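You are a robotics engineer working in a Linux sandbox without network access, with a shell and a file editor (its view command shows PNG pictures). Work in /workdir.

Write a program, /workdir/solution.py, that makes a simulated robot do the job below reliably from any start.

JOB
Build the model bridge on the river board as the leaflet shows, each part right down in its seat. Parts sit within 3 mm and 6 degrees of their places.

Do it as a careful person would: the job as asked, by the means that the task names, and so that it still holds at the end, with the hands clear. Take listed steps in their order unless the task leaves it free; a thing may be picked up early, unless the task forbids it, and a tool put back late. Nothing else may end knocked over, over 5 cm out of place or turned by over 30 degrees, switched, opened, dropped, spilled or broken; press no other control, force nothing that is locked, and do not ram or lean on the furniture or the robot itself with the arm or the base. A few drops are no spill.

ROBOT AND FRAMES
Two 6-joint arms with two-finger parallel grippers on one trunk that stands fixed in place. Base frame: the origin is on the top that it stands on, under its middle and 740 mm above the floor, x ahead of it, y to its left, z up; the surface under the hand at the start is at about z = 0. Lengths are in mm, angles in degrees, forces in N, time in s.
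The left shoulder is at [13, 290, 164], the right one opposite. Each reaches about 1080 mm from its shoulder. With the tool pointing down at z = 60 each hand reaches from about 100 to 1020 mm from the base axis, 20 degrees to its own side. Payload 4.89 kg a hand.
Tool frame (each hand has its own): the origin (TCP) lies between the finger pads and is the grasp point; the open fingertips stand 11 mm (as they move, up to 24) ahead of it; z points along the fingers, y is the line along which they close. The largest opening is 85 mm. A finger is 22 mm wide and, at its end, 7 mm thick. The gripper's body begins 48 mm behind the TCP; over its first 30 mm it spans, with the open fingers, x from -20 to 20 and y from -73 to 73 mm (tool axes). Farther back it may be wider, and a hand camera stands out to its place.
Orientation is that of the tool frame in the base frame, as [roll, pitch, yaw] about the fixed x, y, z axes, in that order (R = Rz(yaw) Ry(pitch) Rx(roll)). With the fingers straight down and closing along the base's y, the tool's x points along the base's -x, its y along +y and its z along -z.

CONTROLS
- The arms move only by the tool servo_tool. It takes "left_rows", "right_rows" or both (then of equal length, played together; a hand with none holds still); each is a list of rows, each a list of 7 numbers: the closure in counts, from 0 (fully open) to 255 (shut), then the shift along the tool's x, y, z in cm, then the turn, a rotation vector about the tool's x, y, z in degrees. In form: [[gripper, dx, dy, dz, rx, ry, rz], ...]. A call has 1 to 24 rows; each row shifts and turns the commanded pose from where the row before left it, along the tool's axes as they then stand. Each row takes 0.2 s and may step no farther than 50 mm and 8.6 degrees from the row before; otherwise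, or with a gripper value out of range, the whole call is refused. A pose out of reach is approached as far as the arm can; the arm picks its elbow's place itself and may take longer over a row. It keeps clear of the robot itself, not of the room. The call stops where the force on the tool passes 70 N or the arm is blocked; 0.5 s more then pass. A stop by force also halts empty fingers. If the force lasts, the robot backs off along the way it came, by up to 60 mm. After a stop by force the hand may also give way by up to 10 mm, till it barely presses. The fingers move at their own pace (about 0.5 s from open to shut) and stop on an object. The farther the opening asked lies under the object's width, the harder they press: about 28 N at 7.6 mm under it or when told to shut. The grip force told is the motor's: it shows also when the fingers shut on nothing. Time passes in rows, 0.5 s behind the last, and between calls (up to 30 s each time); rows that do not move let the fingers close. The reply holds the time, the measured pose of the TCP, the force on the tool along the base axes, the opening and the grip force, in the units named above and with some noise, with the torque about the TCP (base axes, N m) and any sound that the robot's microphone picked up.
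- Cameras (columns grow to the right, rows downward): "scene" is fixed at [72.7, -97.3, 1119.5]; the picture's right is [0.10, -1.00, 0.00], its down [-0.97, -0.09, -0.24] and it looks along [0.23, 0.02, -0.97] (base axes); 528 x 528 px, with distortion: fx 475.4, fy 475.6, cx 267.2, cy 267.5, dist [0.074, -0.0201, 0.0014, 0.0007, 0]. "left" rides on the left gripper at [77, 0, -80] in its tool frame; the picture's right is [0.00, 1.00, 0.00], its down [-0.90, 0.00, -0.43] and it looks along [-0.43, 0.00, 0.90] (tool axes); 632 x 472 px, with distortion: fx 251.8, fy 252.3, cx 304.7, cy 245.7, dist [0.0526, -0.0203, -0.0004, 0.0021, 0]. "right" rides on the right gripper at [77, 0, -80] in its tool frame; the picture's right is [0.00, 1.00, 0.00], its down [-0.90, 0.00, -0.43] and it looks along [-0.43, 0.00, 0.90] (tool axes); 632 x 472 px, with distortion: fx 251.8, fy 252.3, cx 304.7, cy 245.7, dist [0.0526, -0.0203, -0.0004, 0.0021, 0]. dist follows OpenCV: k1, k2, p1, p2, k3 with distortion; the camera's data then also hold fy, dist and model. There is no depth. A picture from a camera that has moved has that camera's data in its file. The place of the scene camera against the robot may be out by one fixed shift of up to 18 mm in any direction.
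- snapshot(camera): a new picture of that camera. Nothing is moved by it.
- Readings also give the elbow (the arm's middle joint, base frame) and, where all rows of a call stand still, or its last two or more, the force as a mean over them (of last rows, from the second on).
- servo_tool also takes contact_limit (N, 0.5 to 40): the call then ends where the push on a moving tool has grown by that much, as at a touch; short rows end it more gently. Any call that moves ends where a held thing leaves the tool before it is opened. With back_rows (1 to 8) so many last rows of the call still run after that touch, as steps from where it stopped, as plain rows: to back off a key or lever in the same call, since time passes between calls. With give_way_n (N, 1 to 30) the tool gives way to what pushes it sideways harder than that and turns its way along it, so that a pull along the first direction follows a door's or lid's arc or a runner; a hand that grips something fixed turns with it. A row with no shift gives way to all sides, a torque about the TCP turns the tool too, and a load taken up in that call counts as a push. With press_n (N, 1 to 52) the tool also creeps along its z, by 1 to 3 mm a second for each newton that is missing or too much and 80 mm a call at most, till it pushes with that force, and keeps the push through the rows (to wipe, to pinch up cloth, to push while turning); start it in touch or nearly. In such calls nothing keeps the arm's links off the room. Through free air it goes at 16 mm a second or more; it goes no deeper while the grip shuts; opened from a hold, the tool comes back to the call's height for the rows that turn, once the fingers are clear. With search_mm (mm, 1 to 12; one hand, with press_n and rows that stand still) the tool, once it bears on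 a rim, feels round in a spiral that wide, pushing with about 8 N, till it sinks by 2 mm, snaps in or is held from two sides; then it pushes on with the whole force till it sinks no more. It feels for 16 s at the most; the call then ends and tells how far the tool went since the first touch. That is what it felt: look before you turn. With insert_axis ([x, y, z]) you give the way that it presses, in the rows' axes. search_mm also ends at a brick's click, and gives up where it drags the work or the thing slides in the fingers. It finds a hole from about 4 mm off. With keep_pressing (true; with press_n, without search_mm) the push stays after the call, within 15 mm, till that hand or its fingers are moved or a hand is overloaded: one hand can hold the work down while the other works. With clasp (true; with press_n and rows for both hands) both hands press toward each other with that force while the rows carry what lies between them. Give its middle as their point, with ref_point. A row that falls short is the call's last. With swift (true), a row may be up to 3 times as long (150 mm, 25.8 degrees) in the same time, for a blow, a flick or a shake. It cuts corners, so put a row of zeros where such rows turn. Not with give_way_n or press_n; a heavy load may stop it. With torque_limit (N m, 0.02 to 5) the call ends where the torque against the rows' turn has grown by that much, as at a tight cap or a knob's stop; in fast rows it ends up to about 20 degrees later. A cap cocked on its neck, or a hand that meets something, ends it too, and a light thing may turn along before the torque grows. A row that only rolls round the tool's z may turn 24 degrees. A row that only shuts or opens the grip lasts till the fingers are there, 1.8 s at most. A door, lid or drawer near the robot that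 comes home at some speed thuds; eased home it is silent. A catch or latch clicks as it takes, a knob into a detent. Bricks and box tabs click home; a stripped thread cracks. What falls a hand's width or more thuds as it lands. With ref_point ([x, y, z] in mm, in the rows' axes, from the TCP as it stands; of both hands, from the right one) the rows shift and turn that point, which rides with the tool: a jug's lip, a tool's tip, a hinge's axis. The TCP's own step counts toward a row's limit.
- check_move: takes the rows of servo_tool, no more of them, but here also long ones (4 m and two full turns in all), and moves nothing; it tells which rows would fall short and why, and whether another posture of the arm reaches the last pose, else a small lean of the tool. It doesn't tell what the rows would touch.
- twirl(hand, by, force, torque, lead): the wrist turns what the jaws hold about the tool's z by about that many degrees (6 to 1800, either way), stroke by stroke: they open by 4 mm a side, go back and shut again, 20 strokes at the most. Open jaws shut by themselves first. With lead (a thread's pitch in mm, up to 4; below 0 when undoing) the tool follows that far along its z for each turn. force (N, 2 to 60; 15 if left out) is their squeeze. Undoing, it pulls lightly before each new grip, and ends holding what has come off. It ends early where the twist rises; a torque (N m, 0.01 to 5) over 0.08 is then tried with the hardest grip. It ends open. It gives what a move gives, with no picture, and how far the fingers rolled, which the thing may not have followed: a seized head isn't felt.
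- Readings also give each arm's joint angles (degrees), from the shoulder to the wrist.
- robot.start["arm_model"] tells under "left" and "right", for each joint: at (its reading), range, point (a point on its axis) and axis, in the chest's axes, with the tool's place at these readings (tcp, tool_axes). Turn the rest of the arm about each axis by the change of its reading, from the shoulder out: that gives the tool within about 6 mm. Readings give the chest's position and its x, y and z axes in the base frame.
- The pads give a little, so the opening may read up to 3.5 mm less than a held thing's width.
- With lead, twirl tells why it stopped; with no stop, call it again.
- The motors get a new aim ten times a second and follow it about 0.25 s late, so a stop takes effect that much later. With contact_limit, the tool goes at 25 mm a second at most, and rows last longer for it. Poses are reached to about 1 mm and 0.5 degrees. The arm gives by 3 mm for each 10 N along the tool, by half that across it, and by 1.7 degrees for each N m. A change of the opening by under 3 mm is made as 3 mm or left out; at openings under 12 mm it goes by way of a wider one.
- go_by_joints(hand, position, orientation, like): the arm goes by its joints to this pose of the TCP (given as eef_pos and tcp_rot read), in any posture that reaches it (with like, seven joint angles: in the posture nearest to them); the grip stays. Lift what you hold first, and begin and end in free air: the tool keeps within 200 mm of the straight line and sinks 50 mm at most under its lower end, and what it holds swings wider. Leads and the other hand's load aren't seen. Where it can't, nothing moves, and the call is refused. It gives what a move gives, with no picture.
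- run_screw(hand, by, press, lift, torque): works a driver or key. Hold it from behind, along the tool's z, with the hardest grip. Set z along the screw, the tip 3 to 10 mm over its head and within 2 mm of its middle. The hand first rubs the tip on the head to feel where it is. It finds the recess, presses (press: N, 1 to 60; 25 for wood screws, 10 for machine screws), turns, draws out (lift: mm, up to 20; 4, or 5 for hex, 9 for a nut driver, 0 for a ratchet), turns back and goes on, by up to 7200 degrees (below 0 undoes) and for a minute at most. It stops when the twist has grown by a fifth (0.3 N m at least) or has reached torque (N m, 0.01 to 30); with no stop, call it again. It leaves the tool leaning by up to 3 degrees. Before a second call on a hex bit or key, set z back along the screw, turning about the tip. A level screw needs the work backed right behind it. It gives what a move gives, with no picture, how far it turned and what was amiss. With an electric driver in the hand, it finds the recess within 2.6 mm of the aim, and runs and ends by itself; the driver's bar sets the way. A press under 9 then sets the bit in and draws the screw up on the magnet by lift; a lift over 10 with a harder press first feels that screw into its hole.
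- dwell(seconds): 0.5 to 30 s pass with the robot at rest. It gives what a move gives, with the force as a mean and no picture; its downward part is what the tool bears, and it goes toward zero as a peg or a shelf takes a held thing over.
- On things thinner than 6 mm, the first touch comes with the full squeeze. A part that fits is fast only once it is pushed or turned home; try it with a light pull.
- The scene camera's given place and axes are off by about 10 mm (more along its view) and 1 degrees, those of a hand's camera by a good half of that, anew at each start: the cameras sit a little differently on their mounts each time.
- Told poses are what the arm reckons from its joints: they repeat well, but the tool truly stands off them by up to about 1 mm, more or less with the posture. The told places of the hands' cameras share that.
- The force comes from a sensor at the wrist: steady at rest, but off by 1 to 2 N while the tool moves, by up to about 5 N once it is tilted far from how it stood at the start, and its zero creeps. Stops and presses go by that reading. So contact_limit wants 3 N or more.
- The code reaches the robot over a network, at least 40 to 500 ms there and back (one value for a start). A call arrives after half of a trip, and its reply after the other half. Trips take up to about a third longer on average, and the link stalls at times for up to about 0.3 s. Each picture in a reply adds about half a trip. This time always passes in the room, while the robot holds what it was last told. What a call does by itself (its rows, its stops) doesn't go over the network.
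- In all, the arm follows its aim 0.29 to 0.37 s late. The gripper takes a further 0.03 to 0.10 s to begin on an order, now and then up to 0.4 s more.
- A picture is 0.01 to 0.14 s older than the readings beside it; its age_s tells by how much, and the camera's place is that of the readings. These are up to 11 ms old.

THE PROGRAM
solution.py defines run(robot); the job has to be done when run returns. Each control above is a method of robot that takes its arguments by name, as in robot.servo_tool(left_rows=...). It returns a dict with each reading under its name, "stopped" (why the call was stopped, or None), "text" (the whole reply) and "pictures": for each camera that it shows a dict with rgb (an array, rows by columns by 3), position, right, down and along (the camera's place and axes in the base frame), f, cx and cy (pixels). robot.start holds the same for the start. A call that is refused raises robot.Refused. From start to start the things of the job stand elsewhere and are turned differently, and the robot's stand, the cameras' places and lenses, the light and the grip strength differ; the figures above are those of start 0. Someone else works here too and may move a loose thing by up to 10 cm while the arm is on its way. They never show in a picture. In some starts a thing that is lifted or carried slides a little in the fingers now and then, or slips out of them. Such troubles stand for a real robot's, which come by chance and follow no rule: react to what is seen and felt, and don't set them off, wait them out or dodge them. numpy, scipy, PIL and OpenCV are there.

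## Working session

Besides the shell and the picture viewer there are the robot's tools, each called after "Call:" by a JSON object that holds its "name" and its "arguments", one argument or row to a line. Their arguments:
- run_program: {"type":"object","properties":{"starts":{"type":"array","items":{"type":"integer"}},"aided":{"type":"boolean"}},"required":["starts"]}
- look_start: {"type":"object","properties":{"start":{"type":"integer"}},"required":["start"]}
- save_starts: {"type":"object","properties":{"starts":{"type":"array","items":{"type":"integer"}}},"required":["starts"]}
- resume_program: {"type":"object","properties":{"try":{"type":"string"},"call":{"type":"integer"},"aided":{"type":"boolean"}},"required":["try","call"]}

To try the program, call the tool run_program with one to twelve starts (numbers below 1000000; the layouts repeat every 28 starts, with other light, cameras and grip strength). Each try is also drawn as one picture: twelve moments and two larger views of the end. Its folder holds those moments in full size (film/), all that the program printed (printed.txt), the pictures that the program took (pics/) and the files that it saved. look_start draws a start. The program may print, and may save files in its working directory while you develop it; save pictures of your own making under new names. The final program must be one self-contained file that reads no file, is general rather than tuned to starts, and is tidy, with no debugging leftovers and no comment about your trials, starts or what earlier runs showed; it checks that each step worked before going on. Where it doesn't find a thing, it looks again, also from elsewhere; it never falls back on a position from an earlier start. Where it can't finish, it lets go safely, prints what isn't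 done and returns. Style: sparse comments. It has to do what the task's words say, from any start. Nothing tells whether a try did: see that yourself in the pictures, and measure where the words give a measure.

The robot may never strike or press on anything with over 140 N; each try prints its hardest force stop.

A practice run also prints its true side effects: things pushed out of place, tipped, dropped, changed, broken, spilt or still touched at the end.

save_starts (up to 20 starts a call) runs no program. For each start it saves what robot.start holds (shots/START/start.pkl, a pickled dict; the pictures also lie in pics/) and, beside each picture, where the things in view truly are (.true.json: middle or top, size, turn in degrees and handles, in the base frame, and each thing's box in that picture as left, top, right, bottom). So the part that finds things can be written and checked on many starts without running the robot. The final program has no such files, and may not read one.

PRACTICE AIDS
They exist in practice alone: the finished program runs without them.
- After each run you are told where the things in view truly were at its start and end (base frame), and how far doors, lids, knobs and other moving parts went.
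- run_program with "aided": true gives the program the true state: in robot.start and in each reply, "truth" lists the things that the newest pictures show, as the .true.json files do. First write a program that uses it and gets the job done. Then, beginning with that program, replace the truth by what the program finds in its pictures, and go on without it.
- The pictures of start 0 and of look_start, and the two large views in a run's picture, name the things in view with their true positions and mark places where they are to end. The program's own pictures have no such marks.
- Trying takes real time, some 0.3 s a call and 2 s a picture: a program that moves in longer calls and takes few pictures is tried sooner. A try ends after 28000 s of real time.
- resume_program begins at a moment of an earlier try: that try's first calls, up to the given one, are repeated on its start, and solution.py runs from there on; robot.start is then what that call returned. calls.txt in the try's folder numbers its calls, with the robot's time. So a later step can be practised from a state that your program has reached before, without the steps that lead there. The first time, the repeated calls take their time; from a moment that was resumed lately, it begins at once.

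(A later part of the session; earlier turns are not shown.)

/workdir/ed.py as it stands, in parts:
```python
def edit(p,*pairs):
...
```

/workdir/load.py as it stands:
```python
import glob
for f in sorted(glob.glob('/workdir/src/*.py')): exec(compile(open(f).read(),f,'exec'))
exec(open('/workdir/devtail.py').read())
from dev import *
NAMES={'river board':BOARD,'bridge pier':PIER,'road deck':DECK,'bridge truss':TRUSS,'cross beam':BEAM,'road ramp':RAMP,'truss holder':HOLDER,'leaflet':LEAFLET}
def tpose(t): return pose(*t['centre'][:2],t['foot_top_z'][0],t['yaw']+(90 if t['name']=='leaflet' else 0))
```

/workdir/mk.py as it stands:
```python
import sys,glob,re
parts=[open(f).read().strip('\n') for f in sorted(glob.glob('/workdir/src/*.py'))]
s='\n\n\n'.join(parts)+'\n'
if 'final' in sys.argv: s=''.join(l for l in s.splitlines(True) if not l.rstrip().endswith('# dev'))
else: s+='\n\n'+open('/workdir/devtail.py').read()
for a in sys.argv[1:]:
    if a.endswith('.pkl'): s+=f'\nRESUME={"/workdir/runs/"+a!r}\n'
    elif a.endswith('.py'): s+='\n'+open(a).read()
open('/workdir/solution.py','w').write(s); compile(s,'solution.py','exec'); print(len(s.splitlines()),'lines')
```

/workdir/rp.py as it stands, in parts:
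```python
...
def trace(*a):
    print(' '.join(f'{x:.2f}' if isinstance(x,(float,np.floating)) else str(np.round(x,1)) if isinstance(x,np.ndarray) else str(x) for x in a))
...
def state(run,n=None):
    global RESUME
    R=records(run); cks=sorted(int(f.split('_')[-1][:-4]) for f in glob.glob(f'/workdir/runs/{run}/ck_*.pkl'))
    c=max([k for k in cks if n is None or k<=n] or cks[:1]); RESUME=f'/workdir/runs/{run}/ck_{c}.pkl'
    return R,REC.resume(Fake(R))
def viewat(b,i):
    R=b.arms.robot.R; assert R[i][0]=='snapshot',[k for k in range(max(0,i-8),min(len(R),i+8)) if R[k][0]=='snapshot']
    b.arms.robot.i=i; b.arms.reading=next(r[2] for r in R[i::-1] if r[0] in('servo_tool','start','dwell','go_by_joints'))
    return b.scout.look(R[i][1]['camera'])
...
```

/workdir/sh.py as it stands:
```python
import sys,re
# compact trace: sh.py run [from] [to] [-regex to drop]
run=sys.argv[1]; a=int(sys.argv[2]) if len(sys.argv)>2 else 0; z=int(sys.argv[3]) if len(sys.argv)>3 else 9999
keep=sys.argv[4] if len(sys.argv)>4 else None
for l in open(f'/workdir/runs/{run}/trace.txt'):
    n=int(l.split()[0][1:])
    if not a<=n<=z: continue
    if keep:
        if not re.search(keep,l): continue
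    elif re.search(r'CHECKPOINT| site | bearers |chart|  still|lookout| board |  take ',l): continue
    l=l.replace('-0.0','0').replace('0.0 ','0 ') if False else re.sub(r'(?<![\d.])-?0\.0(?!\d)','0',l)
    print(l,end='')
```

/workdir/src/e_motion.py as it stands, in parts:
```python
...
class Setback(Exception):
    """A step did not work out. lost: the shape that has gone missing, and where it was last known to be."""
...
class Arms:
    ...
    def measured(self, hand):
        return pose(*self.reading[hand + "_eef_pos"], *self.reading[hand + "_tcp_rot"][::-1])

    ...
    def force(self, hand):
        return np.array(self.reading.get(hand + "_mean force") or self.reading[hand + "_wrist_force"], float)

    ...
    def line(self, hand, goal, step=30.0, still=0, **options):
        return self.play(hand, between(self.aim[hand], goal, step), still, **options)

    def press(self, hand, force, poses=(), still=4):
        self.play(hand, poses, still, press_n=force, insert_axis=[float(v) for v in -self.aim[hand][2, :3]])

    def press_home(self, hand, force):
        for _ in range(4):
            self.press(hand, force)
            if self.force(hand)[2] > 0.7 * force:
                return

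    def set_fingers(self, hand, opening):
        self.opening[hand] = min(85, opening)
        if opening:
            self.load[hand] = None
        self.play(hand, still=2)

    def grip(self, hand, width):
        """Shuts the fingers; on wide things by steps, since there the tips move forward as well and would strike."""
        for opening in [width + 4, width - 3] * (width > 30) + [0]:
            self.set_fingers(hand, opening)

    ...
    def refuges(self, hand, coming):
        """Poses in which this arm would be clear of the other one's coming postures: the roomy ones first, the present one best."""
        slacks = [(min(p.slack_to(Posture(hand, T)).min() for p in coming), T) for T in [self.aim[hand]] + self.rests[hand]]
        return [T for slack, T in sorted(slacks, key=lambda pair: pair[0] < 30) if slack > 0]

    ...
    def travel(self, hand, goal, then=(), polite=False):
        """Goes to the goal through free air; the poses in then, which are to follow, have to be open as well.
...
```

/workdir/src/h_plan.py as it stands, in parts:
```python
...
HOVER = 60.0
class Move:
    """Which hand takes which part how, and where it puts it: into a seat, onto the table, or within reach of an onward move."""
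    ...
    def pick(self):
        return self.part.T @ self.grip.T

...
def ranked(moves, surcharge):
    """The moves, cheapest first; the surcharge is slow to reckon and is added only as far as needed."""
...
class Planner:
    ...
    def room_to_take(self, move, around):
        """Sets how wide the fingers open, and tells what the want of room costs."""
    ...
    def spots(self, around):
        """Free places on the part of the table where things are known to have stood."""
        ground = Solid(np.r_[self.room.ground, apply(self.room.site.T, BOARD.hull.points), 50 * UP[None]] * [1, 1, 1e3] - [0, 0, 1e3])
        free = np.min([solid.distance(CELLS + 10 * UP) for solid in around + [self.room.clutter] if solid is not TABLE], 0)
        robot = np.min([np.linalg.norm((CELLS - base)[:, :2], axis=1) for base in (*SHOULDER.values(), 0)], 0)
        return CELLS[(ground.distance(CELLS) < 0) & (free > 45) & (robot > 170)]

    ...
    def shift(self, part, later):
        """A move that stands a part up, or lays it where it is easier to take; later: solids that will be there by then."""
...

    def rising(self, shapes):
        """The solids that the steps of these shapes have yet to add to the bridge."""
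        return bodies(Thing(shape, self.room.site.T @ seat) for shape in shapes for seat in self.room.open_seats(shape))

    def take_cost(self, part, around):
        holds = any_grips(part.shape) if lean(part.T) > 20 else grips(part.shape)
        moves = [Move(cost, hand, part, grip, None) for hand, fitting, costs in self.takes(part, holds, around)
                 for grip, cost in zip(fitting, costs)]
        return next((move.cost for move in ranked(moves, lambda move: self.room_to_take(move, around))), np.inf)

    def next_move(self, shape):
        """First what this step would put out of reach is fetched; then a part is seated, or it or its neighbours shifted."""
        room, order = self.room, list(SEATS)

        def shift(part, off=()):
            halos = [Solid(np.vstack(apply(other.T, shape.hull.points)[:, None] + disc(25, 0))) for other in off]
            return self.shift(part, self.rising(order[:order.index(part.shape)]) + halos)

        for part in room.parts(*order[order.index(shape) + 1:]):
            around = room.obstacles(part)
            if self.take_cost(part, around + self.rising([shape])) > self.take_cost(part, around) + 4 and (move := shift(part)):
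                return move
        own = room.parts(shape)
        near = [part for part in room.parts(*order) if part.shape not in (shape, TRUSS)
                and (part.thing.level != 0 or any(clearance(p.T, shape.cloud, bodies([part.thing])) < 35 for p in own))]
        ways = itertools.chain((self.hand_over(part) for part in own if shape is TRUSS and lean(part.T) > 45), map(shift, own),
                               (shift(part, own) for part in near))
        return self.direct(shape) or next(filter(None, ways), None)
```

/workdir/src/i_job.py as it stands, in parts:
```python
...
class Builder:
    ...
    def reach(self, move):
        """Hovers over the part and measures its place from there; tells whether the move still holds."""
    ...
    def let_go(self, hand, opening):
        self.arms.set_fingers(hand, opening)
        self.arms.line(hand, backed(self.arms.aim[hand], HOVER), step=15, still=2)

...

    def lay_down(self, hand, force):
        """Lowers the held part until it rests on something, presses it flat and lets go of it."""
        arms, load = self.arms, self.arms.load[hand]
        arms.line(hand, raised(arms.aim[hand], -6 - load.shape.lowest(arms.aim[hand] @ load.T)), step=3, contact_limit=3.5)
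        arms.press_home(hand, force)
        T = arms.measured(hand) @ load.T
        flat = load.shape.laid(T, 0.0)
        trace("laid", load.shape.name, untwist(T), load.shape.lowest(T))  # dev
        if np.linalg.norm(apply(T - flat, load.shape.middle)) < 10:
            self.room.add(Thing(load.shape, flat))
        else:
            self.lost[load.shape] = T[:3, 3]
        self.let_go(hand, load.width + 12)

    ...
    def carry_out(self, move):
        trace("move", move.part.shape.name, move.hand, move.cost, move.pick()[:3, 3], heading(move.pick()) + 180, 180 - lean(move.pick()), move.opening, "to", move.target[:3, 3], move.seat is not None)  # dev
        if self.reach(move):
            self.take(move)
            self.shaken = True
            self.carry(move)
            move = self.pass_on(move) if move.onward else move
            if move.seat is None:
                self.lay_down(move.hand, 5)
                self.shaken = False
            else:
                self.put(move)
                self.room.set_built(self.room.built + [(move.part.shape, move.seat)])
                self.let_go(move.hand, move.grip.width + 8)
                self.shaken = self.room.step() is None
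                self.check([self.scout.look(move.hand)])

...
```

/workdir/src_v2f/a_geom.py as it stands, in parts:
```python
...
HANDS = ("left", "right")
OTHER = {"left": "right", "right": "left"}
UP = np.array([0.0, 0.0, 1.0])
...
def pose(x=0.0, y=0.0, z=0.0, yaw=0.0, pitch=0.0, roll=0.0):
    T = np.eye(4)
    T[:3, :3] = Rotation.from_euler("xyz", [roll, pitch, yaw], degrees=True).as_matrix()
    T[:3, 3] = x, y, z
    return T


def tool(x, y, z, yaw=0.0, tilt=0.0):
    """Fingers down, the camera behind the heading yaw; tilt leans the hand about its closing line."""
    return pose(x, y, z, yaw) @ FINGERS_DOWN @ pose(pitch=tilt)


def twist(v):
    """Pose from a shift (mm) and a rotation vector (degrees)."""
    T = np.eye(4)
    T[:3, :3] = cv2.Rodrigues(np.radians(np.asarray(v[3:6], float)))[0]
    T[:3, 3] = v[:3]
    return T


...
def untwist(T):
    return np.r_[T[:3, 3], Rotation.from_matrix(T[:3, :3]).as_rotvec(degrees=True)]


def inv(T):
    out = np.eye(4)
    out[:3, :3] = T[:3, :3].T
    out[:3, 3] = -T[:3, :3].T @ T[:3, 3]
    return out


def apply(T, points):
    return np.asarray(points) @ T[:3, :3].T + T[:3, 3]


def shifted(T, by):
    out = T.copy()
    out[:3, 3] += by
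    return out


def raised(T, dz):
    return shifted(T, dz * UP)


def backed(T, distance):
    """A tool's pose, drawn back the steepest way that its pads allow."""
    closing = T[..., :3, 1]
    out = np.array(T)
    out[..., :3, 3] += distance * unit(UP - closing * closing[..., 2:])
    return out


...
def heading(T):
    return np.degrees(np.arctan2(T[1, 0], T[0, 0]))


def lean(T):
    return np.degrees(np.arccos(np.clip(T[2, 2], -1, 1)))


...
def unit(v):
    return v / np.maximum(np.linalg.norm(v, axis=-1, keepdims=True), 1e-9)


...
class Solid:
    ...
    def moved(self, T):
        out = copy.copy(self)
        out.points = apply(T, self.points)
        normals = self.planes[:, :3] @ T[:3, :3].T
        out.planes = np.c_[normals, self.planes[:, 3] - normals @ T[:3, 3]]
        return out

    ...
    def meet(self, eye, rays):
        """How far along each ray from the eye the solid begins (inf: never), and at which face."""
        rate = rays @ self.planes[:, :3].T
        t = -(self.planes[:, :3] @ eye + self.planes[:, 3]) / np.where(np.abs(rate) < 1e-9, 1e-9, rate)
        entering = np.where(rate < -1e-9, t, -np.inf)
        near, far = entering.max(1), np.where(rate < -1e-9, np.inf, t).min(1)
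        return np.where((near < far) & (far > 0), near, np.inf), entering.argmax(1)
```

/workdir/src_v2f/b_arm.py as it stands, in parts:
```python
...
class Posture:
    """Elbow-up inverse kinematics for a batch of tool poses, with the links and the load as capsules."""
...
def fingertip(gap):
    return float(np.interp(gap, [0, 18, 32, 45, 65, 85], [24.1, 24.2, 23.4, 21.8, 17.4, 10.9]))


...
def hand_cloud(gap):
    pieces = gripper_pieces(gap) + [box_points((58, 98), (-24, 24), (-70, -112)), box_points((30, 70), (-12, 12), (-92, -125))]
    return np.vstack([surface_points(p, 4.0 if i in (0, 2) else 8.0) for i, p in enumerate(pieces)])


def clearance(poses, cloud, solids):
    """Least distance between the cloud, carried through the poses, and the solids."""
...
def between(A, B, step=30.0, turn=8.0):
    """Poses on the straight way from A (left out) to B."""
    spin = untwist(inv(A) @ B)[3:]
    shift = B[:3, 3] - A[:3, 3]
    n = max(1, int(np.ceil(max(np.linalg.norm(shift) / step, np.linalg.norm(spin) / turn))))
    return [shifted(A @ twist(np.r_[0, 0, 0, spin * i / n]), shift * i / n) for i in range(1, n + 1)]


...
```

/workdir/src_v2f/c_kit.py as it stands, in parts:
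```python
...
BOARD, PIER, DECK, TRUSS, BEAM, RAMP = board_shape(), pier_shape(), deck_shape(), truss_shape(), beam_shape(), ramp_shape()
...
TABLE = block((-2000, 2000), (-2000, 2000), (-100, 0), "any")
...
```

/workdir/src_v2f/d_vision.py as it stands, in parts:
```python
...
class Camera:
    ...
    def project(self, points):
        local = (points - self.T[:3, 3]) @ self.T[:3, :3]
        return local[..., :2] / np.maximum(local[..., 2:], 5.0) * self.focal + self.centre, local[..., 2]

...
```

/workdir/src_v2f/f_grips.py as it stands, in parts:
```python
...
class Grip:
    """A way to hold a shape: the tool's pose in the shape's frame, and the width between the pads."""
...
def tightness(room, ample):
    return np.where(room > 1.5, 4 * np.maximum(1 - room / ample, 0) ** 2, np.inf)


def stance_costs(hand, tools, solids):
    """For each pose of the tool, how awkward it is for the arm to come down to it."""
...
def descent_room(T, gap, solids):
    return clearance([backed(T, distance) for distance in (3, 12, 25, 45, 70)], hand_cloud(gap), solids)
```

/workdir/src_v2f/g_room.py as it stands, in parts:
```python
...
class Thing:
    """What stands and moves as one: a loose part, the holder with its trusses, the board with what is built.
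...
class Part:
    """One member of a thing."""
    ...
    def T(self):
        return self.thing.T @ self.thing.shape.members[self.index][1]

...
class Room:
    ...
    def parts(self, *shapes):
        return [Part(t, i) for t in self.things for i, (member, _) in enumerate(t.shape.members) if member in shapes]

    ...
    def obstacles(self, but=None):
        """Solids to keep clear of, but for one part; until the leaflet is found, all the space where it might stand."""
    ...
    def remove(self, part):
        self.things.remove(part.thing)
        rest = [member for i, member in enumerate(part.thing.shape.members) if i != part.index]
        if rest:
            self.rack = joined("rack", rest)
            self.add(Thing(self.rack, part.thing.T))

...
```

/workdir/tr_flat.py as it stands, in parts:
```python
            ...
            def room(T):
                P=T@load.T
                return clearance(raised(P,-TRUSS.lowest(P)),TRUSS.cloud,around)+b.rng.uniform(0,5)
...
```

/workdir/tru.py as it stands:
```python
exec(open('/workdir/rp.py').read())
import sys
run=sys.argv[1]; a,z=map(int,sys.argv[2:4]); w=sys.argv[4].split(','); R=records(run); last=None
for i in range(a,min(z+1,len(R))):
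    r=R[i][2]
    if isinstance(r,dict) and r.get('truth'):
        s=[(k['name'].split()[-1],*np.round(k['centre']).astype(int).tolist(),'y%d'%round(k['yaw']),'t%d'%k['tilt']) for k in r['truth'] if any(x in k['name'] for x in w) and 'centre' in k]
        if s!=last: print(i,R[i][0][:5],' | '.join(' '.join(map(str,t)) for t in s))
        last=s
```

```bash
cd /workdir && export OMP_NUM_THREADS=1 OPENBLAS_NUM_THREADS=1 && python sh.py 037_start21 0 9999 'move truss|onward|SETBACK|examined truss|took|laid|SEATED truss' | awk '/move truss/{f=1} f' | cut -c1-150 | head -18; cat > t_l.py <<'E'
exec(open('/workdir/rp.py').read())
run='037_start4'
tr=open(f'runs/{run}/trace.txt').read().split('\n'); n=int(next(l for l in tr if 'examined truss' in l).split()[0][1:])
R,b=state(run,n+2); part=[p for p in b.room.parts(TRUSS) if lean(p.T)>20][0]; print(untwist(part.T),lean(part.T))
ims=[]
for i in [k for k in range(n-12,n+1) if R[k][0]=='snapshot'][-3:]:
    v=viewat(b,i); xs,zs=np.meshgrid(np.arange(-95,95,0.2),np.arange(80,-8,-0.2))
    s=3*np.sign(part.T[2,1]); uv=v.project(apply(part.T,np.c_[xs.ravel(),s+0*xs.ravel(),zs.ravel()]))[0].reshape(*xs.shape,2).astype(np.float32)
    im=cv2.remap(v.rgb,uv,None,cv2.INTER_CUBIC)[...,::-1].copy()
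    for x in range(-84,85,21): cv2.line(im,(int((x+95)*5),0),(int((x+95)*5),30),(0,255,0),1)
    for z in (0,14,18,55,66,72): cv2.line(im,(0,int((80-z)*5)),(40,int((80-z)*5)),(0,255,0),1)
    ims.append(im)
cv2.imwrite('t.png',np.vstack(ims[:2]))
E
python t_l.py
```

```text
#109 move truss right 3.48 [393.3 -26.7 83.2] 256.11 9.60 26 to [160.9 -1.5 53.8] True
#115 move truss right 3.52 [396.4 -15.8 81.8] 256.48 9.99 26 to [160.9 -1.5 53.8] True
#122 took False 5.90 [-0.1 0.3 0 -0.1 0.2 -0.3] [-0.2 0 0.7]
#128 SETBACK the truss slipped (test) 224.70 [243.5 -1.2 145.6]
#146 examined truss [267.6 -47.5 61.2] 4 0.69 0.70 4.00 [244.4 -15.0 3.8 -69.7 68.1 -68.2]
#146 move truss right 3.45 [350.7 -16.9 81.0] 256.37 9.95 26 to [161.3 -2.4 53.5] True
#153 took False 5.90 [-0.1 0.3 -0.3 -0.1 0 0.1] [-0.3 0 1.0]
#168 SEATED truss 268 0.87 [-0.2 -0.4 -0.2 -0.2 0.1 0.2] 0.88 [-0.2 -0.4 -0.3 -0.2 0.2 0.2] 298.70
#168 move truss left 1.21 [279.2 30.9 17.0] 271.48 0.30 85 to [330.0 150.0 220.0] False
#179 took False 72.20 [0.7 -0.3 -0.1 0.1 -0.1 -0.1] [0.4 -0.2 0.3]
#183 onward right 12.54 [330.5 149.4 247.6 -15.6 -57.7 140.0] [42.5 0 69.7 0 -170.0 0] [-45.0 -12.9 36.0 0 127.3 127.3]
#189 took False 5.90 [0.9 -0.8 0.5 0 -0.2 0.3] [-0.8 0.1 0.7]
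#197 SETBACK the truss slipped (test) 360.20 [231.3 27.0 264.7]
#200 SEATED truss 185 0.51 [1.0 0.3 2.5 -0.2 -1.4 0.4] 0.53 [1.0 0.1 5.5 -0.5 -2.2 0.6] 362.40
#203 SEATED truss 195 0.60 [0.1 -0.6 0.5 -0.4 0.1 0.2] 0.60 [0.2 -1.0 3.4 -0.5 0.2 0.3] 366.70
#218 examined truss [235.4 34.5 61.2] 4 0.54 0.60 4.00 [234.8 25.0 0.6 -0.2 0.2 70.8]
#218 move truss left 7.27 [248.9 65.3 70.1] 70.79 10.22 26 to [117.6 -5.0 53.4] True
#226 took False 5.90 [0 -0.1 -0.2 0.1 -0.1 0] [-0.3 -0.3 0.5]Traceback (most recent call last):
  File "/workdir/t_l.py", line 4, in <module>
    R,b=state(run,n+2); part=[p for p in b.room.parts(TRUSS) if lean(p.T)>20][0]; print(untwist(part.T),lean(part.T))
                             ~~~~~~~~~~~~~~~~~~~~~~~~~~~~~~~~~~~~~~~~~~~~~~~~^^^
IndexError: list index out of range
```

View /workdir/t.png

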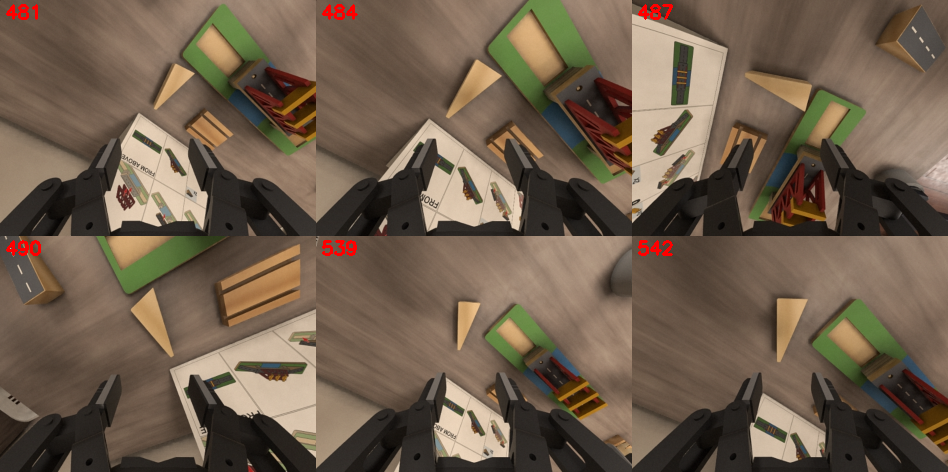

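```bash
cd /workdir && export OMP_NUM_THREADS=1 OPENBLAS_NUM_THREADS=1 && python - <<'E'
s=open('t_l.py').read()
s=s.replace("run='037_start4'","run='037_start21'").replace("R,b=state(run,n+2); part=[p for p in b.room.parts(TRUSS) if lean(p.T)>20][0]","R,b=state(run,n+2); part=Part(Thing(TRUSS,twist([244.4,-15.0,3.8,-69.7,68.1,-68.2])))")
open('t_l.py','w').write(s)
E
python t_l.py
```

```text
[244.4 -15.    3.8 -69.7  68.1 -68.2] 89.77238275558403
```

View /workdir/t.png

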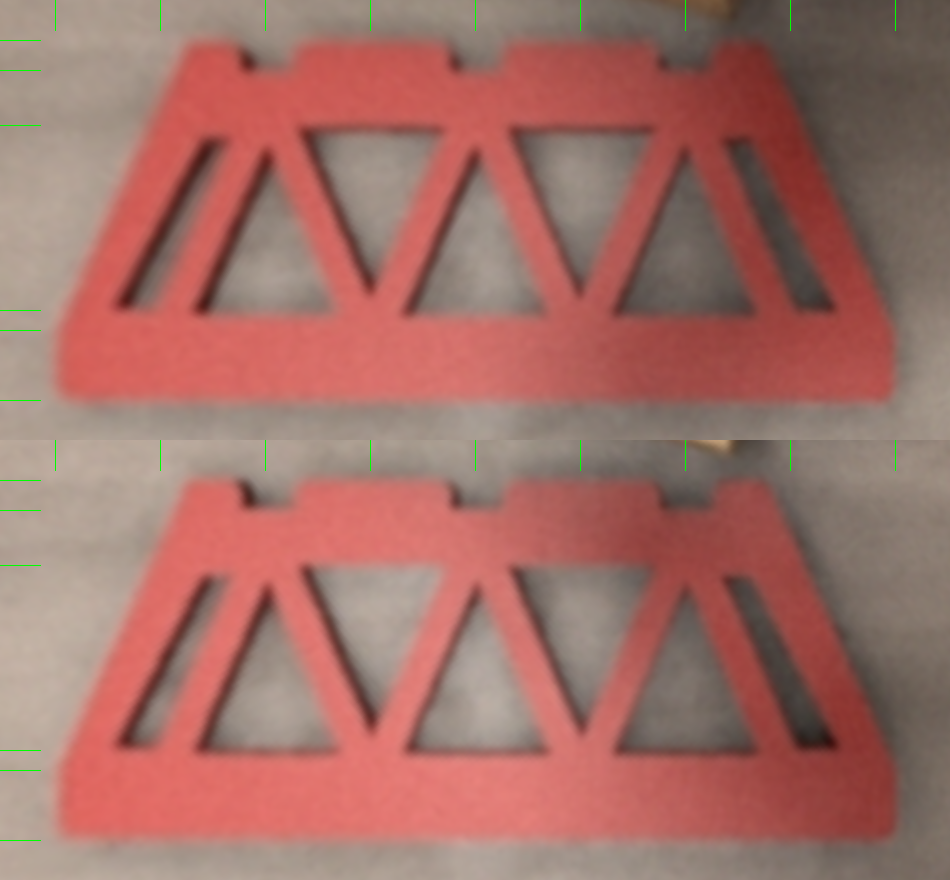

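```bash
cd /workdir && export OMP_NUM_THREADS=1 OPENBLAS_NUM_THREADS=1 && cp -r src src_v2g && python - <<'E'
from ed import edit
edit('src/h_plan.py',
('''    def rising(self, shapes):
''','''    def drag(self, part):
        """For a part that no grip has room for: the fingertips press on it and draw it out into the open."""
        shape, around = part.shape, self.room.obstacles(part)
        others, length = [solid for solid in around if solid is not TABLE], shape.size.max() * part.T[:3, shape.size.argmax()]
        least, holds, moves = min(clearance(part.T, shape.cloud, others), 0) - 2, [], []
        for point in part.middle + np.outer((0.3, 0, -0.3), length):
            top = point + UP * (200 - shape.hull.moved(part.T).meet(point + 200 * UP, -UP[None])[0])
            holds += [Grip(inv(part.T) @ tool(*top, np.degrees(np.arctan2(*length[1::-1])) + turn, tilt) @ pose(z=-fingertip(0)), 0, 0)
                      for turn, tilt in itertools.product((0, 90, 180, 270), (0, 15, -15))]
        takes = [Move(cost, hand, part, grip, None) for hand, fitting, costs in self.takes(part, holds, around) for grip, cost in zip(fitting, costs)]
        steps = [step for step in (self.spots(around) - part.middle) * [1, 1, 0] if 40 < np.linalg.norm(step) < 260
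                 and clearance(between(part.T, shifted(part.T, step), 8), shape.cloud, others) > least]
        for take, step in itertools.product(ranked(takes, lambda move: self.room_to_take(move, around)), steps):
            # A part trails after the point that it is drawn by.
            lead, target = unit(step) @ (take.pick()[:3, 3] - part.middle), shifted(part.T, step)
            moves.append(Move(take.cost + np.linalg.norm(step) / 100 - lead / 20, take.hand, part, take.grip, target))

        def surcharge(move):
            way = np.array(between(move.pick(), move.target @ move.grip.T, 10))
            move.opening, move.course = 10, [Posture(move.hand, way)]
            room = tightness(clearance(np.r_[way, backed(way, -15)], hand_cloud(10), others), 10)
            if room == np.inf or not self.arms.refuges(OTHER[move.hand], move.course):
                return np.inf
            laid = Part(Thing(shape, shape.laid(move.target, 0.0)))
            return room + stance_costs(move.hand, way, around).max() + self.take_cost(laid, around)

        return next(ranked(sorted(moves, key=lambda move: move.cost)[:300], surcharge), None)

    def rising(self, shapes):
'''),
("(shift(part, own) for part in near))","(shift(part, own) for part in near), (self.drag(part) for part in own if lean(part.T) > 20))"))
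edit('src/i_job.py',
('''    def lay_down(self, hand, force):
''','''    def drag(self, move):
        """Draws a part along under the fingertips; where it ends up has to be looked for."""
        arms, hand, part = self.arms, move.hand, move.part
        step = (move.target - part.T)[:3, 3]
        self.room.remove(part)
        self.lost[part.shape] = apply(move.target, part.shape.middle)
        arms.line(hand, raised(move.pick(), 12))
        arms.line(hand, raised(move.pick(), -8), step=3, contact_limit=3.5)
        for _ in range(legs := int(np.linalg.norm(step) / 50) + 1):
            arms.press_home(hand, 5)
            arms.press(hand, 5, between(arms.aim[hand], shifted(arms.aim[hand], step / legs), 3), 1)
            trace(" dragged", arms.measured(hand)[:3, 3], arms.force(hand))  # dev
        self.let_go(hand, move.opening)

    def lay_down(self, hand, force):
'''),
('''        if self.reach(move):
            self.take(move)
''','''        if self.reach(move):
            if not move.grip.width:
                self.shaken = True
                return self.drag(move)
            self.take(move)
'''))
E
cat > t_dr.py <<'E'
import sys
exec(open('/workdir/rp.py').read())
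for run,n in (('037_start4',None),('037_start7',None),('036_start5',None),('035_start82',270)):
    R,b=state(run,n); room=b.room
    ps=[p for p in room.parts(TRUSS) if lean(p.T)>20]
    if not ps:
        l=[l for l in open(f'runs/{run}/trace.txt') if 'examined truss' in l][-1]
        T=twist([float(x) for x in l.split('[')[-1].strip(']\n').split()]); room.things.append(Thing(TRUSS,T,None)); ps=room.parts(TRUSS)[-1:]
    t=time.time(); m=b.planner.drag(ps[0])
    print(run,np.round(ps[0].middle),round(lean(ps[0].T)),'%.1fs'%(time.time()-t),m and (m.hand,round(m.cost,1),np.round(m.pick()[:3,3]),round(heading(m.pick())+180),round(180-lean(m.pick())),np.round(apply(m.target,TRUSS.middle))))
E
python t_dr.py; ls runs/037_start4/ck_* runs/037_start7/ck_* | tr '\n' ' '; grep -h "no way" runs/037_start[47]/trace.txt | cut -c1-30 | sed -n '1p;2p;13p;14p'
```

```text
037_start4 [336.  -5.  17.] 66 26.2s ('right', np.float64(3.1), array([355., -52.,  44.]), 112, 0, array([320., -80.,  17.]))
037_start7 [328.  33.  19.] 66 0.3s None
036_start5 [205.  96.  20.] 69 0.3s None
035_start82 [ 338. -305.   23.] 90 0.5s None
runs/037_start4/ck_0.pkl runs/037_start4/ck_102.pkl runs/037_start4/ck_117.pkl runs/037_start4/ck_157.pkl runs/037_start4/ck_161.pkl runs/037_start4/ck_177.pkl runs/037_start4/ck_203.pkl runs/037_start4/ck_207.pkl runs/037_start4/ck_223.pkl runs/037_start4/ck_239.pkl runs/037_start4/ck_255.pkl runs/037_start4/ck_271.pkl runs/037_start4/ck_287.pkl runs/037_start4/ck_303.pkl runs/037_start4/ck_31.pkl runs/037_start4/ck_319.pkl runs/037_start4/ck_335.pkl runs/037_start4/ck_53.pkl runs/037_start4/ck_73.pkl runs/037_start7/ck_0.pkl runs/037_start7/ck_115.pkl runs/037_start7/ck_160.pkl runs/037_start7/ck_177.pkl runs/037_start7/ck_181.pkl runs/037_start7/ck_218.pkl runs/037_start7/ck_255.pkl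 runs/037_start7/ck_271.pkl runs/037_start7/ck_287.pkl runs/037_start7/ck_30.pkl runs/037_start7/ck_303.pkl runs/037_start7/ck_319.pkl runs/037_start7/ck_335.pkl runs/037_start7/ck_372.pkl runs/037_start7/ck_388.pkl runs/037_start7/ck_404.pkl runs/037_start7/ck_54.pkl runs/037_start7/ck_76.pkl runs/037_start7/ck_99.pkl #161 SETBACK no way was found 
#177 SETBACK no way was found 
#181 SETBACK no way was found 
#218 SETBACK no way was found 
```

```bash
cd /workdir && export OMP_NUM_THREADS=1 OPENBLAS_NUM_THREADS=1 && python - <<'E'
from ed import edit
edit('src/h_plan.py',
(('''    def drag(self, part):
''','''    def rising(self, shapes):
'''),'''    def drag_ends(self, part, around):
        """Poses that a part can slide to in a straight line and be taken from, the nearest and roomiest first."""
        shape, others, spots = part.shape, [solid for solid in around if solid is not TABLE], self.spots([self.room.clutter])
        least, ends = min(clearance(part.T, shape.cloud, others), 0) - 3, []
        for span, angle in itertools.product(range(50, 251, 40), range(0, 360, 10)):
            T = shifted(part.T, apply(pose(yaw=angle), [span, 0, 0]))
            if np.linalg.norm((spots - apply(T, shape.middle))[:, :2], axis=1).min(initial=99) < 30:
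                ends.append(Move(span / 100 + tightness(clearance(shape.laid(T, 0.0), shape.cloud, others), 40), None, part, None, T))
        for end in ranked(ends, lambda end: 0 if clearance(between(part.T, end.target, 8), shape.cloud, others) > least else np.inf):
            if self.take_cost(Part(Thing(shape, shape.laid(end.target, 0.0))), around) < np.inf:
                yield end.target

    def drag(self, part):
        """For a part that no grip has room for: the fingertips press on it and draw it out into the open."""
        shape, around, holds = part.shape, self.room.obstacles(part), []
        length = shape.size.max() * part.T[:3, shape.size.argmax()]
        for eye in part.middle + np.outer((0.35, 0, -0.35), length) + 200 * UP:
            top, yaw = eye - UP * shape.hull.moved(part.T).meet(eye, -UP[None])[0], np.degrees(np.arctan2(length[1], length[0]))
            holds += [Grip(inv(part.T) @ tool(*top, yaw + turn, tilt) @ pose(z=-fingertip(0)), 0, 0)
                      for turn, tilt in itertools.product((0, 90, 180, 270), (0, 15, -15))]

        def surcharge(move):
            way = np.array(between(move.pick(), move.target @ move.grip.T, 10))
            move.course = [Posture(move.hand, way)]
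            room = clearance(np.r_[way, backed(way, -12)], hand_cloud(10), [solid for solid in around if solid is not TABLE])
            cost = self.room_to_take(move, around) + tightness(room, 10) + stance_costs(move.hand, way, around).max()
            return cost if cost < np.inf and self.arms.refuges(OTHER[move.hand], move.course) else np.inf

        for target in itertools.islice(self.drag_ends(part, around), 8):
            # A part is best drawn by its leading end.
            ahead = unit((target - part.T)[:3, 3]) / 20
            moves = [Move(cost - ahead @ apply(part.T, grip.T[:3, 3] - shape.middle), hand, part, grip, target)
                     for hand, fitting, costs in self.takes(part, holds, around) for grip, cost in zip(fitting, costs)]
            if move := next(ranked(moves, surcharge), None):
                return move

'''))
E
cat >> t_dr.py <<'E'
    ar=room.obstacles(ps[0]); print('   ends',[np.round(apply(T,TRUSS.middle)[:2]) for T in itertools.islice(b.planner.drag_ends(ps[0],ar),5)], round(clearance(ps[0].T,TRUSS.cloud,[s for s in ar if s is not TABLE]),1))
E
python t_dr.py
```

```text
037_start4 [336.  -5.  17.] 66 2.7s ('right', np.float64(-2.3), array([358., -60.,  44.]), 112, 0, array([336., -55.,  17.]))
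   ends [array([336., -55.]), array([328., -55.]), array([345., -55.]), array([ 421., -153.]), array([ 401., -118.])] 2.8
037_start7 [328.  33.  19.] 66 0.1s None
   ends [] 0.6
036_start5 [205.  96.  20.] 69 0.1s None
   ends [] 0.5
035_start82 [ 338. -305.   23.] 90 9.2s None
   ends [array([ 385., -288.]), array([ 387., -297.]), array([ 381., -280.]), array([ 426., -290.]), array([463., -89.])] 0.0
```

```bash
cd /workdir && export OMP_NUM_THREADS=1 OPENBLAS_NUM_THREADS=1 && python - <<'E'
from ed import edit
edit('src/h_plan.py',("apply(pose(yaw=angle), [span, 0, 0])","apply(pose(yaw=heading(self.room.site.T) + angle), [span, 0, 0])"))
E
cat >> t_dr.py <<'E'
    part=ps[0]; others=[s for s in ar if s is not TABLE]
    if not m:
        for a in (0,180):
            print('   along',a,[round(clearance(shifted(part.T,apply(pose(yaw=heading(room.site.T)+a),[d,0,0])),TRUSS.cloud,others)) for d in range(0,251,25)])
        length = TRUSS.size.max() * part.T[:3, 0]
        for eye in part.middle + np.outer((0.35, 0, -0.35), length) + 200 * UP:
            top, yaw = eye - UP * TRUSS.hull.moved(part.T).meet(eye, -UP[None])[0], np.degrees(np.arctan2(length[1], length[0]))
            Ts=np.array([tool(*top, yaw + turn, tilt) @ pose(z=-fingertip(0)) for turn, tilt in itertools.product((0, 90, 180, 270), (0, 15, -15))])
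            print('   ',np.round(top),[round(descent_room(T,10,ar)) for T in Ts],[np.round(np.minimum(stance_costs(h,Ts,ar),99)).astype(int).tolist() for h in HANDS])
E
python t_dr.py
```

```text
037_start4 [336.  -5.  17.] 66 2.5s ('right', np.float64(-0.3), array([358., -60.,  44.]), 112, 0, array([330., -55.,  17.]))
   ends [array([330., -55.]), array([339., -55.]), array([322., -53.]), array([348., -54.]), array([ 387., -125.])] 2.8
037_start7 [328.  33.  19.] 66 0.1s None
   ends [] 0.6
   along 0 [1, 1, -1, -3, -4, -5, -6, -7, 3, 3, 9]
   along 180 [1, 1, 1, 1, -4, -5, -5, -3, -2, 0, 0]
    [329. -26.  22.] [-3, -3, -3, 5, 7, -2, -3, -3, -2, 5, -3, 8] [[99, 4, 99, 99, 1, 99, 99, 99, 4, 99, 99, 1], [99, 4, 99, 99, 1, 99, 99, 99, 4, 99, 99, 1]]
    [328.  33.  22.] [-3, -3, -3, 4, 7, -3, -3, -3, -3, 4, -3, 7] [[99, 99, 99, 99, 1, 99, 99, 99, 99, 99, 99, 1], [99, 99, 99, 99, 1, 99, 99, 99, 99, 99, 99, 1]]
    [326.  92.  22.] [5, -2, 2, 5, 6, 2, 5, 2, -2, 5, 2, 6] [[3, 99, 1, 3, 1, 99, 3, 1, 99, 3, 99, 1], [3, 99, 1, 3, 1, 99, 3, 1, 99, 3, 99, 1]]
036_start5 [205.  96.  20.] 69 0.1s None
   ends [] 0.5
   along 0 [0, 0, 0, -5, -4, -4, -5, -4, -5, -4, -3]
   along 180 [0, -1, -4, -6, -4, -6, -6, 0, 0, -14, -13]
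    [197.  38.  26.] [-3, -3, -3, -3, 8, -3, -3, -3, -3, -3, -3, 8] [[99, 99, 99, 99, 1, 99, 99, 99, 99, 99, 99, 1], [99, 99, 99, 99, 1, 99, 99, 99, 99, 99, 99, 1]]
    [205.  96.  23.] [-3, -3, -3, 0, 7, -3, -3, -3, -3, 0, -3, 7] [[99, 99, 99, 99, 1, 99, 99, 99, 99, 99, 99, 1], [99, 99, 99, 99, 1, 99, 99, 99, 99, 99, 99, 1]]
    [214. 154.  20.] [2, -3, 5, 5, 6, 0, 2, 6, -3, 5, -3, 6] [[3, 99, 4, 3, 1, 99, 3, 4, 99, 3, 99, 1], [4, 99, 2, 4, 1, 99, 4, 2, 99, 4, 99, 1]]
035_start82 [ 338. -305.   23.] 90 8.0s None
   ends [array([ 384., -288.]), array([ 387., -296.]), array([ 381., -280.]), array([460., -87.]), array([ 426., -289.])] 0.0
   along 0 [0, 0, 0, 0, 0, 0, 0, 0, 0, 3, 4]
   along 180 [0, 0, -3, -6, -6, -6, -6, -6, -6, -6, -5]
    [ 306. -355.   26.] [-3, -3, -2, -3, 7, -3, -3, -2, -3, -3, -3, 7] [[99, 99, 3, 99, 3, 99, 99, 3, 99, 99, 99, 3], [99, 99, 3, 99, 1, 99, 99, 3, 99, 99, 99, 1]]
    [ 338. -305.   26.] [18, 8, 21, 21, 22, 11, -2, 17, -3, 21, 10, 22] [[1, 5, 2, 1, 2, 99, 1, 2, 5, 1, 99, 2], [0, 99, 1, 0, 1, 99, 0, 1, 99, 0, 99, 1]]
    [ 370. -256.   26.] [29, 26, 26, 29, 26, 26, 25, 26, 9, 29, 26, 26] [[1, 2, 2, 1, 2, 2, 1, 2, 2, 1, 2, 2], [1, 1, 1, 1, 1, 1, 1, 1, 1, 1, 1, 1]]
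```

```bash
cd /workdir && export OMP_NUM_THREADS=1 OPENBLAS_NUM_THREADS=1 && python - <<'E'
from ed import edit
edit('src/h_plan.py',
("        least, ends = min(clearance(part.T, shape.cloud, others), 0) - 3, []\n","        core, ends = 0.75 * shape.cloud + 0.25 * shape.middle, []\n"),
("0 if clearance(between(part.T, end.target, 8), shape.cloud, others) > least else np.inf","0 if clearance(between(part.T, end.target, 8), core, others) > -2 else np.inf"),
('''        """Poses that a part can slide to in a straight line and be taken from, the nearest and roomiest first."""''',
 '''        """Poses that a part can slide to, at most brushing other things, and be taken from; the nearest and roomiest first."""'''),
(('''            move.course = [Posture(move.hand, way)]
''','''        for target in itertools.islice(self.drag_ends'''),
'''            room = clearance(np.r_[way, backed(way, -10)], hand_cloud(10), [solid for solid in around if solid is not TABLE])
            return tightness(min(room, descent_room(move.pick(), 10, around)), 10) + stance_costs(move.hand, way, around).max()

'''))
edit('src/i_job.py',
(('''        arms, hand, part = self.arms, move.hand, move.part
        step = (move.target''','''        arms.line(hand, raised(move.pick(), -8)'''),
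'''        arms, hand, part, step = self.arms, move.hand, move.part, (move.target - move.part.T)[:3, 3]
        arms.set_fingers(hand, 10)
        if not arms.travel(hand, backed(move.pick(), HOVER), then=[move.pick(), shifted(move.pick(), step)]):
            raise Setback(f"the {hand} hand found no way to the {part.shape.name}")
        self.room.remove(part)
        self.lost[part.shape], self.shaken = part.middle + step, True
        arms.line(hand, raised(move.pick(), 15))
'''),
("        self.let_go(hand, move.opening)\n\n    def lay_down","        self.let_go(hand, 10)\n\n    def lay_down"),
('''        if self.reach(move):
            if not move.grip.width:
                self.shaken = True
                return self.drag(move)
''','''        if not move.grip.width:
            self.drag(move)
        elif self.reach(move):
'''))
E
sed -i '/^    part=ps\[0\]/,$d' t_dr.py; python t_dr.py
```

```text
037_start4 [336.  -5.  17.] 66 2.1s ('right', np.float64(-0.3), array([358., -60.,  44.]), 112, 0, array([330., -55.,  17.]))
   ends [array([330., -55.]), array([339., -55.]), array([322., -53.]), array([348., -54.]), array([ 387., -125.])] 2.8
037_start7 [328.  33.  19.] 66 1.2s ('left', np.float64(5.0), array([335., -25.,  45.]), 181, 15, array([334., 283.,  19.]))
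   ends [array([334., 283.])] 0.6
036_start5 [205.  96.  20.] 69 0.1s None
   ends [] 0.5
035_start82 [ 338. -305.   23.] 90 0.4s ('right', np.float64(-12.8), array([ 370., -256.,   50.]), 237, 0, array([ 384., -288.,   23.]))
   ends [array([ 384., -288.]), array([ 387., -296.]), array([ 381., -280.]), array([460., -87.]), array([ 426., -289.])] 0.0
```

```bash
cd /workdir && export OMP_NUM_THREADS=1 OPENBLAS_NUM_THREADS=1 && python - <<'E'
from ed import edit
edit('src/h_plan.py',
("            ahead = unit((target - part.T)[:3, 3]) / 20\n","            ahead = unit((inv(part.T) @ target)[:3, 3]) / 20\n"),
("ahead @ apply(part.T, grip.T[:3, 3] - shape.middle)","ahead @ (grip.T[:3, 3] - shape.middle)"))
E
python t_dr.py | grep start; python mk.py 037_start4/ck_157.pkl
```

```text
037_start4 [336.  -5.  17.] 66 2.0s ('right', np.float64(-1.2), array([358., -60.,  44.]), 112, 0, array([330., -55.,  17.]))
037_start7 [328.  33.  19.] 66 1.2s ('left', np.float64(7.2), array([335., -25.,  45.]), 181, 15, array([334., 283.,  19.]))
036_start5 [205.  96.  20.] 69 0.1s None
035_start82 [ 338. -305.   23.] 90 0.4s ('right', np.float64(-1.3), array([ 370., -256.,   50.]), 237, 0, array([ 384., -288.,   23.]))
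2393 lines
```

Call:
{"name": "resume_program", "arguments": {
  "try": "037_start4",
  "call": 157,
  "aided": true
}}

```text
start 4: the program ran to its end; ended at 696 s after 203 calls; force stops 0; side effects: none; picture: runs/038_start4/film.png
truly, at the start (base frame, mm): river board middle [198.0, -32.0, 10.0], turned -87.0 degrees; bridge pier middle [374.0, 240.0, 23.0], turned 160.0 degrees; road ramp middle [446.0, -395.0, 24.0], turned 125.0 degrees; bridge pier middle [449.0, 330.0, 23.0], turned -65.0 degrees; road ramp middle [322.0, -337.0, 24.0], turned 176.0 degrees; road deck middle [229.0, 450.0, 7.0], turned -10.0 degrees; bridge truss middle [381.0, 17.0, 48.0], turned -69.0 degrees; bridge truss middle [422.0, 33.0, 48.0], turned -69.0 degrees; cross beam middle [343.0, 145.0, 10.0], turned -153.0 degrees; cross beam middle [301.0, -240.0, 10.0], turned -160.0 degrees; cross beam middle [418.0, -116.0, 10.0], turned 176.0 degrees; leaflet middle [596.0, 41.0, 133.0], turned -91.0 degrees; truss holder middle [401.0, 25.0, 13.0], turned -69.0 degrees
truly, at the end (base frame, mm): river board middle [196.0, -32.0, 10.0], turned -88.0 degrees; bridge pier middle [193.0, 56.0, 37.0], turned 92.0 degrees; road ramp middle [203.0, -192.0, 38.0], turned 93.0 degrees; bridge pier middle [200.0, -120.0, 37.0], turned -88.0 degrees; road ramp middle [190.0, 128.0, 38.0], turned -88.0 degrees; road deck middle [196.0, -32.0, 55.0], turned -88.0 degrees; bridge truss middle [174.0, -33.0, 89.0], turned -88.0 degrees; bridge truss middle [218.0, -31.0, 89.0], turned -88.0 degrees; cross beam middle [195.0, 10.0, 122.0], turned -87.0 degrees; cross beam middle [198.0, -74.0, 122.0], turned -88.0 degrees; cross beam middle [196.0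, -32.0, 122.0], turned 92.0 degrees; truss holder middle [401.0, 25.0, 13.0], turned -69.0 degrees; antler piece middle [315.0, 549.0, 56.0], turned -90.0 degrees; moose muzzle middle [315.0, 587.0, 38.0], turned -90.0 degrees; fir sapling middle [315.0, 625.0, 44.0], turned -90.0 degrees; moose scarf middle [315.0, 663.0, 43.0], turned -90.0 degrees
The bridge is built.
```

```bash
cd /workdir && export OMP_NUM_THREADS=1 OPENBLAS_NUM_THREADS=1 && python sh.py 038_start4 0 9999 'move truss|onward|SETBACK|examined truss|took|laid|SEATED truss|dragged' | cut -c1-150 | head -14; python tru.py 038_start4 0 40 "truss" | head; python mk.py 037_start7/ck_177.pkl
```

```text
#0 move truss right -1.45 [358.3 -59.9 43.6] 112.09 0.00 None to [308.3 -67.6 2.1] False
#7  dragged [359.9 -84.4 34.9] [0.4 -0.1 0.5]
#10  dragged [361.3 -109.2 29.9] [-0.5 1.3 3.8]
#15 SEATED truss 154 0.58 [-0.1 -0.4 0.2 -0.4 -0.1 0.5] 0.57 [0.3 -0.1 3.0 -0.6 -1.0 0.5] 325.90
#18 SEATED truss 181 0.71 [0.8 0 2.4 0.3 -0.8 0.2] 0.58 [10.0 0.8 17.4 2.4 -0.2 0.4] 330.60
#30 examined truss [331.4 -60.4 61.2] 4 0.65 0.75 3.99 [302.9 -45.6 3.4 -78.0 53.0 -52.9]
#30 move truss right 1.30 [353.0 -74.1 16.3] 291.84 0.23 85 to [330.0 -150.0 220.0] False
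#39 took False 72.00 [-0.2 -0.4 -0.1 0 -0.1 0.2] [0.2 -0.4 0.7]
#42 onward left 10.44 [330.1 -150.0 248.2 -43.7 11.8 -28.5] [-25.8 0 70.4 0 160.0 0] [45.0 -12.9 36.0 0 127.3 127.3]
#48 took False 6.00 [-0.6 0.7 1.4 0 0 -0.2] [1.8 -0.1 1.8]
#69 SEATED truss 212 0.87 [0.1 0.3 0.4 0.2 0.4 0.1] 0.87 [9.5 0 6.6 0.2 -0.3 0] 430.30
#78 took False 9.90 [0.2 0.5 -0.2 0 -0.2 -0.1] [-0.1 -0.5 0.3]
#101 took False 9.90 [0.9 -1.3 0 0.1 0.2 0.1] [0.2 -0.2 -0.3]
#125 took False 9.90 [-0.9 0.1 -0.2 0.1 -0.1 -0.3] [-0.1 -0.4 -0.2]
0 start truss 336 -6 16 y-68 t69 | truss 221 -31 89 y-87 t0 | holder 401 25 13 y-69 t0
7 servo truss 334 -8 3 y-68 t90 | truss 221 -31 89 y-87 t0 | holder 401 25 13 y-69 t0
10 servo truss 336 -32 3 y-68 t90 | truss 221 -31 89 y-87 t0 | holder 401 25 13 y-69 t0
40 servo truss 335 -32 27 y-68 t90 | truss 221 -31 89 y-87 t0 | holder 401 25 13 y-69 t0
2393 lines
```

Call:
{"name": "resume_program", "arguments": {
  "try": "037_start7",
  "call": 177,
  "aided": true
}}

```text
start 7: the program ran to its end; ended at 702 s after 208 calls; force stops 0; side effects: none; picture: runs/039_start7/film.png
truly, at the start (base frame, mm): river board middle [259.0, -13.0, 10.0], turned 88.0 degrees; bridge pier middle [149.0, 277.0, 23.0], turned 1.0 degrees; road ramp middle [498.0, -285.0, 24.0], turned -109.0 degrees; bridge pier middle [285.0, 257.0, 23.0], turned -112.0 degrees; road ramp middle [202.0, -368.0, 24.0], turned -103.0 degrees; road deck middle [242.0, 430.0, 7.0], turned -11.0 degrees; bridge truss middle [377.0, 78.0, 48.0], turned -88.0 degrees; bridge truss middle [421.0, 79.0, 48.0], turned -88.0 degrees; cross beam middle [430.0, -209.0, 10.0], turned 15.0 degrees; cross beam middle [415.0, -351.0, 10.0], turned 14.0 degrees; cross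 beam middle [410.0, -76.0, 10.0], turned -160.0 degrees; leaflet middle [604.0, 20.0, 133.0], turned -90.0 degrees; truss holder middle [399.0, 79.0, 13.0], turned -88.0 degrees
truly, at the end (base frame, mm): river board middle [259.0, -14.0, 10.0], turned 88.0 degrees; bridge pier middle [256.0, -102.0, 37.0], turned 88.0 degrees; road ramp middle [265.0, 146.0, 38.0], turned -92.0 degrees; bridge pier middle [262.0, 74.0, 37.0], turned -92.0 degrees; road ramp middle [254.0, -173.0, 38.0], turned 88.0 degrees; road deck middle [258.0, -13.0, 55.0], turned -92.0 degrees; bridge truss middle [236.0, -12.0, 89.0], turned -92.0 degrees; bridge truss middle [280.0, -14.0, 89.0], turned -92.0 degrees; cross beam middle [260.0, 29.0, 122.0], turned 88.0 degrees; cross beam middle [257.0, -55.0, 122.0], turned 88.0 degrees; cross beam middle [258.0, -13.0, 122.0], turned 88.0 degrees; truss holder middle [407.0, 81.0, 13.0], turned -92.0 degrees; antler piece middle [315.0, 549.0, 56.0], turned -90.0 degrees; moose muzzle middle [315.0, 587.0, 38.0], turned -90.0 degrees; fir sapling middle [315.0, 625.0, 44.0], turned -90.0 degrees; leaflet middle [604.0, 20.0, 133.0], turned -90.0 degrees
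The bridge is built.
```

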